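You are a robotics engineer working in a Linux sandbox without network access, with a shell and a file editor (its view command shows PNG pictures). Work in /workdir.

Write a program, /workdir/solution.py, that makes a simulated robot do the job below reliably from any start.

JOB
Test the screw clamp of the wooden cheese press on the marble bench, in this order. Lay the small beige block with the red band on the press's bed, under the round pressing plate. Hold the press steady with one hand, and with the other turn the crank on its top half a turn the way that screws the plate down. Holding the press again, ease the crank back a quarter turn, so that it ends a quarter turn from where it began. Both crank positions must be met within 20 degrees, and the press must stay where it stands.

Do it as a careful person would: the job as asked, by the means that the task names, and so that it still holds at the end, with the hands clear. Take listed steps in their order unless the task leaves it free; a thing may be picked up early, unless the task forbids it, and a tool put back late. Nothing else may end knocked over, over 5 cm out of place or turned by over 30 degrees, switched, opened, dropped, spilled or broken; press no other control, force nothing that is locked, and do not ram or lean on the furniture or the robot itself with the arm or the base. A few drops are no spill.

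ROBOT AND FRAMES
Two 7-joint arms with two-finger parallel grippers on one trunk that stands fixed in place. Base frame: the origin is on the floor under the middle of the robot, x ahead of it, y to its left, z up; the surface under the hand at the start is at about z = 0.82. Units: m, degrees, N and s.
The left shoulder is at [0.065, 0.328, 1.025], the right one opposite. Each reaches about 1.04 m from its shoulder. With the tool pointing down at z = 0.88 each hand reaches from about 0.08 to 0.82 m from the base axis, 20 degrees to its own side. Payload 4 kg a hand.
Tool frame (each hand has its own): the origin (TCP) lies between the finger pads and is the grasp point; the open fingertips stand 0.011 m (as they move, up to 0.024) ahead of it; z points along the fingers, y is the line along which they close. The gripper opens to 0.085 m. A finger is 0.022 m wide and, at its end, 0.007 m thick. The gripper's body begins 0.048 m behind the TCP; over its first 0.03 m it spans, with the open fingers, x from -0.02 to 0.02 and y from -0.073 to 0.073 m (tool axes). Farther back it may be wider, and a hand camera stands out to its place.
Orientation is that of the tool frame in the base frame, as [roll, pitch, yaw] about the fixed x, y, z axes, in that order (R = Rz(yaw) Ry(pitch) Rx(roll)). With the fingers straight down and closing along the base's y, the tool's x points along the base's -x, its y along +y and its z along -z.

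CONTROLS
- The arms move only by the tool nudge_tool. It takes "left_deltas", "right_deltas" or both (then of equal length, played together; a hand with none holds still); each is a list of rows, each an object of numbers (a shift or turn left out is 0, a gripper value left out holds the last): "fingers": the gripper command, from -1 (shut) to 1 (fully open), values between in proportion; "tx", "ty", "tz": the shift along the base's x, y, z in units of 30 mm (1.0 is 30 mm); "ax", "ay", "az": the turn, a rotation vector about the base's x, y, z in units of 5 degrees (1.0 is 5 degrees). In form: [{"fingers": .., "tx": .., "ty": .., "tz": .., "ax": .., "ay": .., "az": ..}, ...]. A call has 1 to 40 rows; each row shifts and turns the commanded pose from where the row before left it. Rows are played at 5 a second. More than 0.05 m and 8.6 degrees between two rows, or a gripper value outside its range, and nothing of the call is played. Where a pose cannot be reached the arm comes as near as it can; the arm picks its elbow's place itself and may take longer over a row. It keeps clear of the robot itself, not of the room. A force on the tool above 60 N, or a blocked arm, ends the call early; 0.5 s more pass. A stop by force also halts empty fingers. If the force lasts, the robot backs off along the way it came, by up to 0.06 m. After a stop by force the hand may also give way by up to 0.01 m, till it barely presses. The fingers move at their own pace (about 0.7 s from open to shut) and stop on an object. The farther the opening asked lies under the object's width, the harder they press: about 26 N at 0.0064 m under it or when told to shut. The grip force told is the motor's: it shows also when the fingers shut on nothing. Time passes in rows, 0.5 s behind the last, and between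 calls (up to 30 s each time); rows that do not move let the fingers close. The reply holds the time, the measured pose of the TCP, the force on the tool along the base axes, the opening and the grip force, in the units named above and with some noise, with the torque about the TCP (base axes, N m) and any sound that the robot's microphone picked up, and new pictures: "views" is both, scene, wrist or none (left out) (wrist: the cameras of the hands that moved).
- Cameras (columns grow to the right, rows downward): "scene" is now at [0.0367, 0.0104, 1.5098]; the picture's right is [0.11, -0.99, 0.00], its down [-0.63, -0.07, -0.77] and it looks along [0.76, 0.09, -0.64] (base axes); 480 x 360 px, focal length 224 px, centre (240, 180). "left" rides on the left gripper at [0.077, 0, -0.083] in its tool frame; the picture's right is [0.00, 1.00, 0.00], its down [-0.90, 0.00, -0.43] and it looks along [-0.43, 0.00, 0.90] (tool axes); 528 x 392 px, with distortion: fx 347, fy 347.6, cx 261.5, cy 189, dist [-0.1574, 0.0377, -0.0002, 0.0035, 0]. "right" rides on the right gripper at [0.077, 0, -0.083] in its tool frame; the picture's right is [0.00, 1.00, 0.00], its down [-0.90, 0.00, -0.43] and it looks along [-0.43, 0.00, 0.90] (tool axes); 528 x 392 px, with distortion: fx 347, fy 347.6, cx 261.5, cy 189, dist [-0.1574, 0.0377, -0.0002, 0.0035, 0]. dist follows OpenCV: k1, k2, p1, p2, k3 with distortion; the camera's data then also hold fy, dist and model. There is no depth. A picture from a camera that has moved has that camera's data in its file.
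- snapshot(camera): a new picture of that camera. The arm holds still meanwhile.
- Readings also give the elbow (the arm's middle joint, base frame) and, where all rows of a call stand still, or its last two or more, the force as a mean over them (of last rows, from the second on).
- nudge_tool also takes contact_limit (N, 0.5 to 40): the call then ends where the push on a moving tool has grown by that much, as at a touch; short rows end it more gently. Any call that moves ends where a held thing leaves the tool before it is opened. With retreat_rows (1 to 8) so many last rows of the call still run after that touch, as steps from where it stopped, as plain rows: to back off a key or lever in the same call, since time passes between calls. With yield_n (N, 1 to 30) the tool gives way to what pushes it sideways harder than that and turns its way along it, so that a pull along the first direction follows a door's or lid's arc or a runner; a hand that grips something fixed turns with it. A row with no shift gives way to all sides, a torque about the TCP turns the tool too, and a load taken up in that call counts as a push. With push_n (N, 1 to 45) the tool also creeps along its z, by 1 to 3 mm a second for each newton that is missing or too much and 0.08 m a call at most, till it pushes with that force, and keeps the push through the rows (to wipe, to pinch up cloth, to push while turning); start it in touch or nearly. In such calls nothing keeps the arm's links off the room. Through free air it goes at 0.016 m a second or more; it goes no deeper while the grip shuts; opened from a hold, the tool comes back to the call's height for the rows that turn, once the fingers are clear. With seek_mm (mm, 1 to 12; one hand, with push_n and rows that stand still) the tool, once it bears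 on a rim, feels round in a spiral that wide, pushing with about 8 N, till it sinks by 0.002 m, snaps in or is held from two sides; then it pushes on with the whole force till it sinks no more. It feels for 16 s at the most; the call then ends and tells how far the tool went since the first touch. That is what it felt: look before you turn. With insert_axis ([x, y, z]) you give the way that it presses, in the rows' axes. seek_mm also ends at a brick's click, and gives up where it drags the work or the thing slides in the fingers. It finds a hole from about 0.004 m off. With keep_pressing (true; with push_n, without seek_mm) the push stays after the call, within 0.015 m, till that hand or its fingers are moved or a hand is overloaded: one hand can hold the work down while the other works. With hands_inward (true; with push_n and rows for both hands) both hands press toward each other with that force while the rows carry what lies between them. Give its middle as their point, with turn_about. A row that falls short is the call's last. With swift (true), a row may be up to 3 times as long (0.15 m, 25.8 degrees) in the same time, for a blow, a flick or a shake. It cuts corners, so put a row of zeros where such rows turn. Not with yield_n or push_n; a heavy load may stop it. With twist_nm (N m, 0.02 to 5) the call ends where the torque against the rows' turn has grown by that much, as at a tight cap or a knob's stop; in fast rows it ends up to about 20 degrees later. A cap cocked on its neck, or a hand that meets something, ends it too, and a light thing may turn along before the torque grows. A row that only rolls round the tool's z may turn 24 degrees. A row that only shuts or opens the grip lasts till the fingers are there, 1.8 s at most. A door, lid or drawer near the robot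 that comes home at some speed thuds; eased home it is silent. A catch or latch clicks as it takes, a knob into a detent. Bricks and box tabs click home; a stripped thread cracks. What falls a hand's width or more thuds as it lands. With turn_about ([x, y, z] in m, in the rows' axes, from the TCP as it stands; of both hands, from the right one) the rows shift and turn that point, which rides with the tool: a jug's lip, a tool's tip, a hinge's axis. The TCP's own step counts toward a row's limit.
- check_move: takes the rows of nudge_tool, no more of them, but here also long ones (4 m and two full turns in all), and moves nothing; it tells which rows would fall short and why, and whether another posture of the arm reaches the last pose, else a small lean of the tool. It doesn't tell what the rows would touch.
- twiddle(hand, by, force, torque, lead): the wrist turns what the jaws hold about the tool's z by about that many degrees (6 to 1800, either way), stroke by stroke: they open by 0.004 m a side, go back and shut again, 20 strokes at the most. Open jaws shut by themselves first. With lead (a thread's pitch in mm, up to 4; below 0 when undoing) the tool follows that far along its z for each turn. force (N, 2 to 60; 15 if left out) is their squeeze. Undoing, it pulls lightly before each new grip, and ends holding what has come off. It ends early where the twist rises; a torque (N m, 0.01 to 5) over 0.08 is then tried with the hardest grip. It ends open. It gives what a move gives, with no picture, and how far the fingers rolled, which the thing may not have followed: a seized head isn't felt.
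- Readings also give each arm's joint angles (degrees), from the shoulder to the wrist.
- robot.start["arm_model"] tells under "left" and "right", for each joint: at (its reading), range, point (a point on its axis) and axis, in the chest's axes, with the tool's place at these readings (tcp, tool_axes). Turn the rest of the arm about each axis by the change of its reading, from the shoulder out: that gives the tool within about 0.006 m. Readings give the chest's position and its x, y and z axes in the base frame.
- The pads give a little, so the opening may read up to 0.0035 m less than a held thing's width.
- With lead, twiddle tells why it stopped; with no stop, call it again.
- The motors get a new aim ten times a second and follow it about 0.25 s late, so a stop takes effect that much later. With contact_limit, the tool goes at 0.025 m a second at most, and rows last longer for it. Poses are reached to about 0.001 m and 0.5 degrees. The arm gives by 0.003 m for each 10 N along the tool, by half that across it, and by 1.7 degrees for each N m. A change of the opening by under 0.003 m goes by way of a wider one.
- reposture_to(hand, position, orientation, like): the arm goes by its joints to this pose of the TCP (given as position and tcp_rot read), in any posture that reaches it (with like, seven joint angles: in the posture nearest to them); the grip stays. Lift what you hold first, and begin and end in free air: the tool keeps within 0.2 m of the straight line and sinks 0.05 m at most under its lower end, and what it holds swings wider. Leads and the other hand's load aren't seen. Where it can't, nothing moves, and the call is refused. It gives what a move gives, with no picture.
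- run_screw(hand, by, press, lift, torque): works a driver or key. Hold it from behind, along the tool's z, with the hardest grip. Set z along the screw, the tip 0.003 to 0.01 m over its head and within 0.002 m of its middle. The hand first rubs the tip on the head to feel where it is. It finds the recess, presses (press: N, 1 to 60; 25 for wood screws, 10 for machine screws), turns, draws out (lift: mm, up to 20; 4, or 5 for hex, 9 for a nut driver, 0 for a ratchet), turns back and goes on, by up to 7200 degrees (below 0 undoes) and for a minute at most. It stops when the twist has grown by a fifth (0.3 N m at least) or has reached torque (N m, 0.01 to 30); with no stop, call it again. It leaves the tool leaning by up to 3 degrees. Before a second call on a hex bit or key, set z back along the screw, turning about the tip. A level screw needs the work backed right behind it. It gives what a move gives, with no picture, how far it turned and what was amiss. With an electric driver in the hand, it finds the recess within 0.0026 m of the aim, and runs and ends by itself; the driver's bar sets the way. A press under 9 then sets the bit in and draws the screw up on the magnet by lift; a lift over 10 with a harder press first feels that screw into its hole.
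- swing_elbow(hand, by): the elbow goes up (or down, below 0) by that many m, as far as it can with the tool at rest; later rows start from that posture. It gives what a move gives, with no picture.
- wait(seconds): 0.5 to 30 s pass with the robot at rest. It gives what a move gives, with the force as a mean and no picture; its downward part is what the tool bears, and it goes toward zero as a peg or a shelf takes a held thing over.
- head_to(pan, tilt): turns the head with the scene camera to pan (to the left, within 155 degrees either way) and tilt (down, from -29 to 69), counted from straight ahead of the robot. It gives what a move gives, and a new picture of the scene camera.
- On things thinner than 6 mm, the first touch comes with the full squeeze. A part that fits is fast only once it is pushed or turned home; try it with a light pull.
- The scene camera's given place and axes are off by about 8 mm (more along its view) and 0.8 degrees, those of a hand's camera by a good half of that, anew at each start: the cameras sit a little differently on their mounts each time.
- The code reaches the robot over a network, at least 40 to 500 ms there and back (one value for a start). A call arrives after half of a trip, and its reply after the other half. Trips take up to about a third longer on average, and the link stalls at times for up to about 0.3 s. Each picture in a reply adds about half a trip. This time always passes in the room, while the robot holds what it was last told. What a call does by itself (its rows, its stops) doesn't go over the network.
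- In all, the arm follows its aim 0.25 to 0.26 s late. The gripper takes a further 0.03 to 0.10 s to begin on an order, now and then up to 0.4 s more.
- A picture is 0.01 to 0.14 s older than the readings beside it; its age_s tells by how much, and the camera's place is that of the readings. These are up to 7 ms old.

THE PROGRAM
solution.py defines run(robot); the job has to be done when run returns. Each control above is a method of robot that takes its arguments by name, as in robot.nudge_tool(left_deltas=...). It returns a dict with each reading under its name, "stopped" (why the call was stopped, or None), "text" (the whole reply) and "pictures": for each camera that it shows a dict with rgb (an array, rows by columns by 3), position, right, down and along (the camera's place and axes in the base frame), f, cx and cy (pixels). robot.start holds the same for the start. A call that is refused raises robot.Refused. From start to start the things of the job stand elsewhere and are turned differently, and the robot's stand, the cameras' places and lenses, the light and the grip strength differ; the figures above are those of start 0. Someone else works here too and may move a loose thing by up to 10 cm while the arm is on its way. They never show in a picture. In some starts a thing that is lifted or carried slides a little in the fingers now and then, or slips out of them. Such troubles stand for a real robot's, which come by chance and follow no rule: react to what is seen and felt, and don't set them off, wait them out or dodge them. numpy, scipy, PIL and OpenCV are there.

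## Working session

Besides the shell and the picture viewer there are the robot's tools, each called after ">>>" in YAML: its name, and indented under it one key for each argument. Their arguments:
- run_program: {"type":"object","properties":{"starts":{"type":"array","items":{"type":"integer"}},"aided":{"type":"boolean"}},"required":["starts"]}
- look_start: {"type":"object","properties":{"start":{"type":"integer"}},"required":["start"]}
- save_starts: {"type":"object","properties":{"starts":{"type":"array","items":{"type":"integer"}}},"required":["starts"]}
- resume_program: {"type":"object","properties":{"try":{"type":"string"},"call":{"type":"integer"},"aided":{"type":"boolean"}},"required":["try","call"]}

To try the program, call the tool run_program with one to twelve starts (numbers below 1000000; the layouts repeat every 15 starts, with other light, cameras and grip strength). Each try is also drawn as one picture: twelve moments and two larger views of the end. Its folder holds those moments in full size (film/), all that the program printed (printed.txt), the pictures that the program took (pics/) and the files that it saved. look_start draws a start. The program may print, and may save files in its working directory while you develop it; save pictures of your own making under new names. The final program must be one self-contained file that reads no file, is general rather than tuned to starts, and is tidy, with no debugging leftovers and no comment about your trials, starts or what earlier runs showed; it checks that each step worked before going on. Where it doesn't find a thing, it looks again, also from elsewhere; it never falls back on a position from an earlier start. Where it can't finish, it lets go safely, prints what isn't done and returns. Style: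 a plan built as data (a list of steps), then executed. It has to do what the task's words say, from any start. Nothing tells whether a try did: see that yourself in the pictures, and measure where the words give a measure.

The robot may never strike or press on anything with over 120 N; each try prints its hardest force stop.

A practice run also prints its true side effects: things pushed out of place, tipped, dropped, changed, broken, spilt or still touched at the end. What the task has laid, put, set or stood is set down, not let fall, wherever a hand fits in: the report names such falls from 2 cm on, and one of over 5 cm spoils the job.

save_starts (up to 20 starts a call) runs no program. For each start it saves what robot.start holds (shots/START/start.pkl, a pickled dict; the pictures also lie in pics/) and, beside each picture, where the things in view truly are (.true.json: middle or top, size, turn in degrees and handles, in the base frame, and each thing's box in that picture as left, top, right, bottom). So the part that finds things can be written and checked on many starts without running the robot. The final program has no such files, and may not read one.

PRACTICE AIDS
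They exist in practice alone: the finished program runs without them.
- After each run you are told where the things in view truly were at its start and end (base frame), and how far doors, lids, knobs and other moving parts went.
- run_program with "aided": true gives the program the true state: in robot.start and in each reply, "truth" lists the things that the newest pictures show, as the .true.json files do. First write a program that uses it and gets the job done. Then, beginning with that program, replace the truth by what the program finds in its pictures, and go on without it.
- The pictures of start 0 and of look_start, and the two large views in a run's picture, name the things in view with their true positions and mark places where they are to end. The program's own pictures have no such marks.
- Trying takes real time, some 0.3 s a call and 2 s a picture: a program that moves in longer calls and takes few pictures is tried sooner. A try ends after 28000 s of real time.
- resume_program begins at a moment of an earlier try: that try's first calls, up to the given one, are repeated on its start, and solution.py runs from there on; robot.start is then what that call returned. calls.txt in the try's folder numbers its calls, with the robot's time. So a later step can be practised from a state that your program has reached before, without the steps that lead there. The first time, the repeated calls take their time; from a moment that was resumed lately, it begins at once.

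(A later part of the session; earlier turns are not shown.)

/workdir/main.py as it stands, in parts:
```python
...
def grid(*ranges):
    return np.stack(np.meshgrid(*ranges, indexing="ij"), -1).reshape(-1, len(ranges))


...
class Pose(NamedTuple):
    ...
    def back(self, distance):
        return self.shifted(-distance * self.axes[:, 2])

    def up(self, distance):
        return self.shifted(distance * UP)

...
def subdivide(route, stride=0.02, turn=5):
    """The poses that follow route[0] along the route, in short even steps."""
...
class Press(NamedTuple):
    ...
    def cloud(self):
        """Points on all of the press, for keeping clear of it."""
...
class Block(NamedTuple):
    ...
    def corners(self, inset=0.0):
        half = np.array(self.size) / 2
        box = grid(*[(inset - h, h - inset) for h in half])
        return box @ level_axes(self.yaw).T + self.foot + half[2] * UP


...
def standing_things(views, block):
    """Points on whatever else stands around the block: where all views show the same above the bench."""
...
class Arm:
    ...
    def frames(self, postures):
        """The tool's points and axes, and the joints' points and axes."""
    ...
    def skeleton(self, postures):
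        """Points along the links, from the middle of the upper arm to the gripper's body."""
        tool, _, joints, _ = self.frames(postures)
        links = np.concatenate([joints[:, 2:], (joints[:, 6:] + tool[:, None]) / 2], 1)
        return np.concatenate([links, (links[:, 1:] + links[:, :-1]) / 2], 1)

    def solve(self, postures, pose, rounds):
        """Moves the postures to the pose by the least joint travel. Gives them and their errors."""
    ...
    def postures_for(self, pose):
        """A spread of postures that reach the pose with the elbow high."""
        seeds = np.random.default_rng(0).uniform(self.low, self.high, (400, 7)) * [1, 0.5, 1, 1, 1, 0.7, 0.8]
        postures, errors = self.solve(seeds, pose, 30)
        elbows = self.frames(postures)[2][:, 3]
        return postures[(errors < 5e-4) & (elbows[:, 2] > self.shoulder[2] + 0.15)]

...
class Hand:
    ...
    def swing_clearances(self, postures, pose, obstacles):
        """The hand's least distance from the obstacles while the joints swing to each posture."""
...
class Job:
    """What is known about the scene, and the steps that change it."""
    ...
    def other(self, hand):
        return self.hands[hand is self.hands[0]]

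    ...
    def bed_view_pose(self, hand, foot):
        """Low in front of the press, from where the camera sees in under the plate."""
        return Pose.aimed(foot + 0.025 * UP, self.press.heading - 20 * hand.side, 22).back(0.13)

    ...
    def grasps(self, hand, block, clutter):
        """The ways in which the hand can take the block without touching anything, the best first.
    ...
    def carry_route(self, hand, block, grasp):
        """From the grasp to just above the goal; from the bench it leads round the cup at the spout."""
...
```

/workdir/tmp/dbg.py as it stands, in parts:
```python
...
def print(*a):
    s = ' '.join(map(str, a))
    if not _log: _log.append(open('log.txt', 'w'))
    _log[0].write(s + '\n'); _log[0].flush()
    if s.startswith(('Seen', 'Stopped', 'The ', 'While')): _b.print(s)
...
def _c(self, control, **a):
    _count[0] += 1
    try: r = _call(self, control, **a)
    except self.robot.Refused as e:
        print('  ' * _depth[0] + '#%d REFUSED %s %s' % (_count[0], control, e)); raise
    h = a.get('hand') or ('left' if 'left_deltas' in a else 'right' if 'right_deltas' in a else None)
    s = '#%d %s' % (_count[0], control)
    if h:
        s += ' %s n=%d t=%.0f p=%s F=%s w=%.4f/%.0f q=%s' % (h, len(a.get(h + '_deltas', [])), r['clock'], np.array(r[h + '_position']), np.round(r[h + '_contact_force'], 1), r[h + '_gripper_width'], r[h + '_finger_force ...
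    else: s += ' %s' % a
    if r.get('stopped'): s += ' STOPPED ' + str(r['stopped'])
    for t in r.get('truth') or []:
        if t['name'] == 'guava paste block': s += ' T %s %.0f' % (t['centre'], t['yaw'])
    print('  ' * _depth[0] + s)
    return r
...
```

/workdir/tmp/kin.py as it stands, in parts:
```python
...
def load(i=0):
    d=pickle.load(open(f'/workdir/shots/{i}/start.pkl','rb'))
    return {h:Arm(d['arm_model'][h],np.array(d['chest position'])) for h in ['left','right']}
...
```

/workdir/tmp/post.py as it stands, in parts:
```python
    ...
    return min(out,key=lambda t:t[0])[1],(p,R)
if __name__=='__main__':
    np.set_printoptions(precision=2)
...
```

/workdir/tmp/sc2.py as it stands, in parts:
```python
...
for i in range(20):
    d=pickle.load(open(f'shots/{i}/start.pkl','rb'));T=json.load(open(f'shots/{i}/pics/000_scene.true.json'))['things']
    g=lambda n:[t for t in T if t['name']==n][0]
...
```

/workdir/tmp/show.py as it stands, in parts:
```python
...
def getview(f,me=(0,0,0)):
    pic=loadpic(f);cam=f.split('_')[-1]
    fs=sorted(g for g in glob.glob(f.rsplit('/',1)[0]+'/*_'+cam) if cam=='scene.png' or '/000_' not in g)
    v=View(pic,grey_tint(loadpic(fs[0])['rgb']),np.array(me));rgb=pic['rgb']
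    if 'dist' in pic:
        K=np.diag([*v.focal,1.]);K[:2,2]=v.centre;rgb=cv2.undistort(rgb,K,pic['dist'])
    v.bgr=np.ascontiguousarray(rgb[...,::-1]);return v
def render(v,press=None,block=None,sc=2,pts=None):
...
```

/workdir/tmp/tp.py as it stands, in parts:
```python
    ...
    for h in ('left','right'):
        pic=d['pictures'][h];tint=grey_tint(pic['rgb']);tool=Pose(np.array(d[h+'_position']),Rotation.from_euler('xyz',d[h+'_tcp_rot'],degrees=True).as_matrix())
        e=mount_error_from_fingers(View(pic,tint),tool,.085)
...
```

```bash
cd /workdir; cat > tmp/diag.py <<'E'
import sys,pickle;sys.path.insert(0,'.')
from main import *
np.set_printoptions(precision=2,suppress=True,linewidth=200)
class R:
    Refused=Exception
    def __init__(s,i): s.start=pickle.load(open(f'shots/{i}/start.pkl','rb'))
def margins(arm,postures,route,body):
    worst=np.full((6,len(postures)),9.);at=np.zeros((6,len(postures)),int);Q=[]
    for k,pose in enumerate(subdivide(route)):
        after,errors=arm.solve(postures,pose,3);step=np.linalg.norm(after-postures,axis=1);postures=after;sk=arm.skeleton(postures);Q.append(postures)
        m=np.array([(np.minimum(postures-arm.low,arm.high-postures).min(1)-.06)/.3,(postures[:,3]-.3)/.3,(.6-step)/.4,(sk[:,1,2]-arm.shoulder[2]-.12)/.1,(body.query(sk)[0].min(1)-.12)/.1,(.003-errors)/.002])
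        at=np.where(m<worst,k,at);worst=np.minimum(worst,m)
    return worst,at,np.array(Q)
if __name__=='__main__':
    j=Job(R(12));j.press=Press(.72,.1,0);b=Block(np.array([.468,.089,.82]),6.)
    for hand,q,oq in ((j.hands[1],[-102,-27,-132,96,138,-36,-146],[54,-51,68,128,-47,34,99]),(j.hands[0],[39,5,8,118,-1,22,-1],[-112,39,-86,114,128,-64,-69])):
        o=j.other(hand);j.link.readings[o.name+'_joint angles']=oq;j.link.readings[hand.name+'_joint angles']=q
        p,ax,_,_=hand.arm.frames(hand.posture);j.link.readings[hand.name+'_position']=p[0];j.link.readings[hand.name+'_tcp_rot']=Rotation.from_matrix(ax[0]).as_euler('xyz',degrees=True)
        body=cKDTree(np.vstack([grid((-.03,.03),(0,),np.arange(.9,1.6,.05)),o.arm.skeleton(o.posture)[0]]))
        for g in j.grasps(hand,b,np.zeros((0,3)))[:2]:
            take,put=g.take(b),g.put(b)
            route=[take.back(.09).up(.09),take.back(.09),take,*j.carry_route(hand,b,g),put,put.back(.06),j.bed_view_pose(hand,g.goal)]
            P=hand.arm.postures_for(route[0]);cl=hand.swing_clearances(P,route[0],cKDTree(j.press.cloud()))
            w,at,Q=margins(hand.arm,P,[route[0],*route],body)
            print(hand.name,g[:4],len(P),'swing ok',(cl>.05).sum(),'route ok',(w.min(0)>0).sum(),'both',((w.min(0)>0)&(cl>.05)).sum(),'fails',(w<0).sum(1))
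            for k in np.argsort(-w.min(0))[:4]: print('   ',np.degrees(P[k]).round(),w[:,k],at[:,k],round(cl[k],3))
            w,at,Q=margins(hand.arm,hand.posture,[hand.pose,*route],body);print('  direct',w.T,at.T)
E
python3 tmp/diag.py
```

```text
right (0, 52, 20, 52) 202 swing ok 36 route ok 42 both 0 fails [ 96   0  36  18 112 103]
    [  28.   37.  -64.   98.   74.   76. -108.] [0.83 3.76 0.8  1.37 0.77 1.46] [46 33 42 10  3 41] -0.04
    [  27.   38.  -68.   98.   76.   79. -109.] [0.83 3.76 0.84 1.27 0.77 1.47] [46 33 42 10  3 41] -0.04
    [  26.   40.  -70.   98.   78.   81. -109.] [0.83 3.76 0.87 1.19 0.77 1.48] [46 33 42 10  3 41] -0.04
    [  25.   42.  -73.   98.   79.   83. -110.] [0.83 3.76 0.9  1.1  0.77 1.48] [46 33 42 10  3 41] -0.04
  direct [[ -0.2    3.76   0.84  -0.52  -1.   -27.35]] [[ 3 40  7 17  6  7]]
right (0, 62, 20, 62) 193 swing ok 13 route ok 32 both 0 fails [ 89   0  42  29 103  95]
    [ 22.  41. -71.  89.  67.  80. -95.] [0.83 2.98 0.84 1.13 1.31 1.47] [47 33 44 35  0 42] -0.04
    [  21.   43.  -76.   89. -110.  -84.   83.] [0.83 2.99 0.9  0.99 1.33 1.48] [47 33 44 35  0 46] -0.04
    [  21.   43.  -75.   89. -110.  -83.   83.] [0.82 2.99 0.89 1.   1.33 1.48] [47 33 44 35  0 46] -0.04
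    [  22.   40.  -70.   89. -113.  -80.   85.] [0.82 2.99 0.83 1.16 1.3  1.47] [47 33 44 35  0 42] -0.04
  direct [[ -0.2    2.98   0.88  -0.22  -1.07 -28.61]] [[ 3 40  7 17  7  7]]
left (0, 52, -20, 52) 194 swing ok 103 route ok 0 both 0 fails [194   0 161  16 124 155]
    [   3.   24.  -74.  117.   68.   70. -115.] [-0.12  4.77  0.43  1.58  0.77  1.3 ] [47 34 43 47  3 43] -0.039
    [   3.   23.  -73.  117.   67.   69. -114.] [-0.12  4.77  0.36  1.62  0.77  1.22] [47 34 43 47  3 43] -0.039
    [   4.   22.  -72.  117.   67.   68. -114.] [-0.12  4.78  0.24  1.68  0.77  1.05] [47 34 43 47  3 43] -0.039
    [   4.   22.  -72.  117.   66.   67. -114.] [-0.12  4.78  0.21  1.7   0.77  0.98] [47 34 43 47  3 43] -0.039
  direct [[-0.15  4.86 -0.71  2.32  0.48  0.61]] [[54 41 32 17 17 31]]
left (0, 62, -20, 62) 189 swing ok 106 route ok 0 both 0 fails [189   0  99  38  72 145]
    [  -7.   34.  -87.  108.   64.   78. -104.] [-0.12  4.09  0.86  0.95  1.34  1.47] [48 34 45 48  5 47] -0.039
    [ -5.  24. -75. 108.  56.  68. -97.] [-0.12  4.09  0.38  1.52  1.34  1.18] [48 34 44 36  5 44] -0.039
    [  -5.   25.  -76.  109. -123.  -68.   82.] [-0.12  4.1   0.44  1.5   1.34  1.26] [48 34 44 36  5 44] -0.039
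    [  -7.   31.  -84.  109. -119.  -75.   78.] [-0.12  4.1   0.77  1.16  1.34  1.46] [48 34 45 48  5 44] -0.039
  direct [[-0.14  4.19  0.34  2.44  0.85  1.24]] [[55 41 51 17 17 50]]
```

```bash
cd /workdir; python3 - <<'E'
import json,glob,pickle,numpy as np
seen={}
for i in (0,4,7,9):
  for f in glob.glob(f'shots/{i}/pics/*.true.json'):
    for t in json.load(open(f))['things']:
        if i==0 or t['name'] not in seen:
            seen.setdefault(t['name'],(i,{k:v for k,v in t.items() if k not in('name','box','box_px')}))
for k,v in seen.items(): print(k,str(v)[:230])
for i in range(20):
    d=pickle.load(open(f'shots/{i}/start.pkl','rb'));print(i,np.round(d['left_joint angles']).astype(int),np.round(d['right_joint angles']).astype(int))
E
```

```text
guava paste block (0, {'centre': [0.44, 0.095, 0.83], 'size': [0.05, 0.032, 0.02], 'yaw': -31.0, 'tilt': 0, 'foot_top_z': [0.82, 0.84]})
cheese press bed (0, {'top': [0.67, 0.15, 0.935], 'size': [0.1, 0.1], 'yaw': -90.0})
cheese press (0, {'centre': [0.652, 0.15, 0.985], 'size': [0.27, 0.215, 0.33], 'yaw': -90.0, 'tilt': 0, 'foot_top_z': [0.82, 1.15]})
cheese press screw (0, {'centre': [0.67, 0.092, 1.185], 'handles': [[0.67, 0.06, 1.206]], 'moves': 'turns', 'axis': [0.0, 0.0, -1.0], 'pivot': [0.67, 0.15, 1.151], 'now': 0.0, 'shut_open': [0.0, 360.0]})
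hooped curd (0, {'centre': [0.45, 0.4, 0.848], 'size': [0.104, 0.104, 0.056], 'yaw': 90.0, 'tilt': 0, 'foot_top_z': [0.82, 0.876]})
butter churn crank (0, {'centre': [0.63, -0.465, 1.03], 'handles': [[0.63, -0.482, 1.015]], 'moves': 'turns', 'axis': [0.0, 1.0, 0.0], 'pivot': [0.63, -0.421, 1.07], 'now': -0.0, 'shut_open': [0.0, 360.0]})
cream jug (0, {'centre': [0.479, -0.168, 0.883], 'size': [0.149, 0.1, 0.126], 'yaw': 150.0, 'tilt': 0, 'foot_top_z': [0.82, 0.945], 'handles': [[0.42, -0.134, 0.9]]})
butter churn (0, {'centre': [0.637, -0.4, 0.95], 'size': [0.156, 0.17, 0.26], 'yaw': -90.0, 'tilt': 0, 'foot_top_z': [0.82, 1.08]})
cheese press spindle (0, {'centre': [0.67, 0.15, 1.086], 'moves': 'slides', 'axis': [0.0, 0.0, -1.0], 'now': 0.0, 'shut_open': [0.0, 0.048]})
churn dasher (0, {'centre': [0.63, -0.4, 0.889], 'moves': 'turns', 'axis': [0.0, 0.0, 1.0], 'pivot': [0.63, -0.4, 0.82], 'now': -0.0, 'shut_open': [0.0, 360.0]})
sprung follower of the cheese press (0, {'centre': [0.67, 0.15, 1.028], 'moves': 'slides', 'axis': [0.0, 0.0, 1.0], 'now': -0.0, 'shut_open': [0.0, 0.02]})
whey cup (0, {'centre': [0.535, 0.134, 0.858], 'size': [0.111, 0.078, 0.075], 'yaw': -90.0, 'tilt': 0, 'foot_top_z': [0.82, 0.895], 'handles': [[0.535, 0.084, 0.863]]})
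0 [109 -33  66  93  31 100 139] [104 -28  70  93  26  96 147]
1 [ -70   26 -102   90   25   95  149] [105 -28  70  93  26  97 146]
2 [113 -38  63  93  34 104 134] [105 -28  70  93  26  97 146]
3 [109 -33  66  93  31 100 139] [104 -28  70  93  26  96 147]
4 [106 -30  69  93  28  98 144] [-108  -18  -80   90  -18   93 -153]
5 [-109  -20  -78   90  -19   94 -151] [104 -28  70  93  26  96 147]
6 [-109  -21  -78   90  -20   94 -149] [105 -28  70  93  26  97 146]
7 [-108  -19  -79   90  -19   94 -151] [105 -28  70  93  26  97 146]
8 [-108  -20  -78   90  -19   94 -150] [ 81  -7  74  93   7  89 173]
9 [ -62   37 -112   90   35  103  135] [105 -28  70  93  26  97 146]
10 [113 -38  63  93  34 104 134] [105 -28  70  93  26  97 146]
11 [113 -38  63  93  34 104 134] [105 -28  70  93  26  97 146]
12 [106 -30  69  93  28  98 144] [-108  -18  -80   90  -18   93 -153]
13 [113 -38  63  93  34 104 134] [105 -28  70  93  26  97 146]
14 [106 -30  69  93  28  98 144] [-108  -18  -80   90  -18   93 -153]
15 [-109  -20  -78   90  -19   94 -151] [104 -28  70  93  26  96 147]
16 [-108  -19  -79   90  -19   94 -151] [105 -28  70  93  26  97 146]
17 [-106  -14  -84   90  -14   91 -158] [104 -28  70  93  26  96 147]
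18 [109 -33  66  93  31 100 139] [104 -28  70  93  26  96 147]
19 [113 -38  63  93  34 104 134] [105 -28  70  93  26  97 146]
```

```bash
cd /workdir; cat > tmp/clut.py <<'E'
import sys,re;sys.path.insert(0,'tmp')
from show import *
def truth(run):
    st=int(run.split('start')[1])%15;T=json.load(open(f'shots/{st}/pics/000_scene.true.json'))['things']
    return np.array([t for t in T if t['name']=='cheese press'][0]['centre'][:2])+[.018,0]
import json
tiles=[]
for run in sys.argv[1:]:
    L=open(run+'/log.txt').read().split('\n');P=truth(run);me={};snaps=[];n=0
    for l in L:
        m=re.search(r"#(\d+) snapshot \{'camera': '(\w+)'",l)
        if m: snaps.append((int(m[1]),m[2]))
        m=re.search(r"mount_error.*=> \[(.*?)\]",l)
        if m: me[snaps[-1][1]]=np.array(m[1].split(),float)
        m=re.search(r"standing_things.*Block\(\[(.*?)\],(.*?),",l)
        if m and n<1:
            n+=1;b=Block(np.array(m[1].split(),float),float(m[2]))
            cam=snaps[-1][1];fs=sorted(glob.glob(f'{run}/pics/*_{cam}.png'))[1:];k=len([s for s in snaps if s[1]==cam])
            vs=[getview(f,me[cam]) for f in fs[k-3:k]];pts=standing_things(vs,b)
            im=np.full((392,392,3),255,np.uint8);px=lambda p:tuple(np.round([196-(p[1]-b.foot[1])*800,196-(p[0]-b.foot[0])*800]).astype(int).tolist())
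            for c,r in ((P+[-.135,0],.039),(P+[-.135,-.06],.012),(P+[-.17,-.33],.05),(P+[-.245,-.287],.012),(P+[-.22,.25],.052),(P+[-.22,.37],.052)): cv2.circle(im,px(c),int(r*800),(0,160,0),1)
            cv2.rectangle(im,px(P+[-.09,-.13]),px(P+[.09,.13]),(0,160,0),1);cv2.fillConvexPoly(im,cv2.convexHull(np.array([px(c) for c in b.corners()])),(0,200,255))
            for p in pts[-len(pts)//7:]: cv2.circle(im,px(p),2,(int(255-(p[2]-.82)*1700),0,int((p[2]-.82)*1700)),-1)
            tiles.append(np.hstack([im,render(vs[0],sc=1)]))
if len(tiles)%2: tiles.append(tiles[0]*0)
cv2.imwrite('tmp/m.png',cv2.resize(np.vstack([np.hstack(tiles[k:k+2]) for k in range(0,len(tiles),2)]),None,fx=.8,fy=.8,interpolation=cv2.INTER_AREA))
E
python3 tmp/clut.py runs/009_start7 runs/009_start2 runs/009_start4 runs/010_start8 runs/010_start13 runs/010_start14
```

```text
(no output)
```

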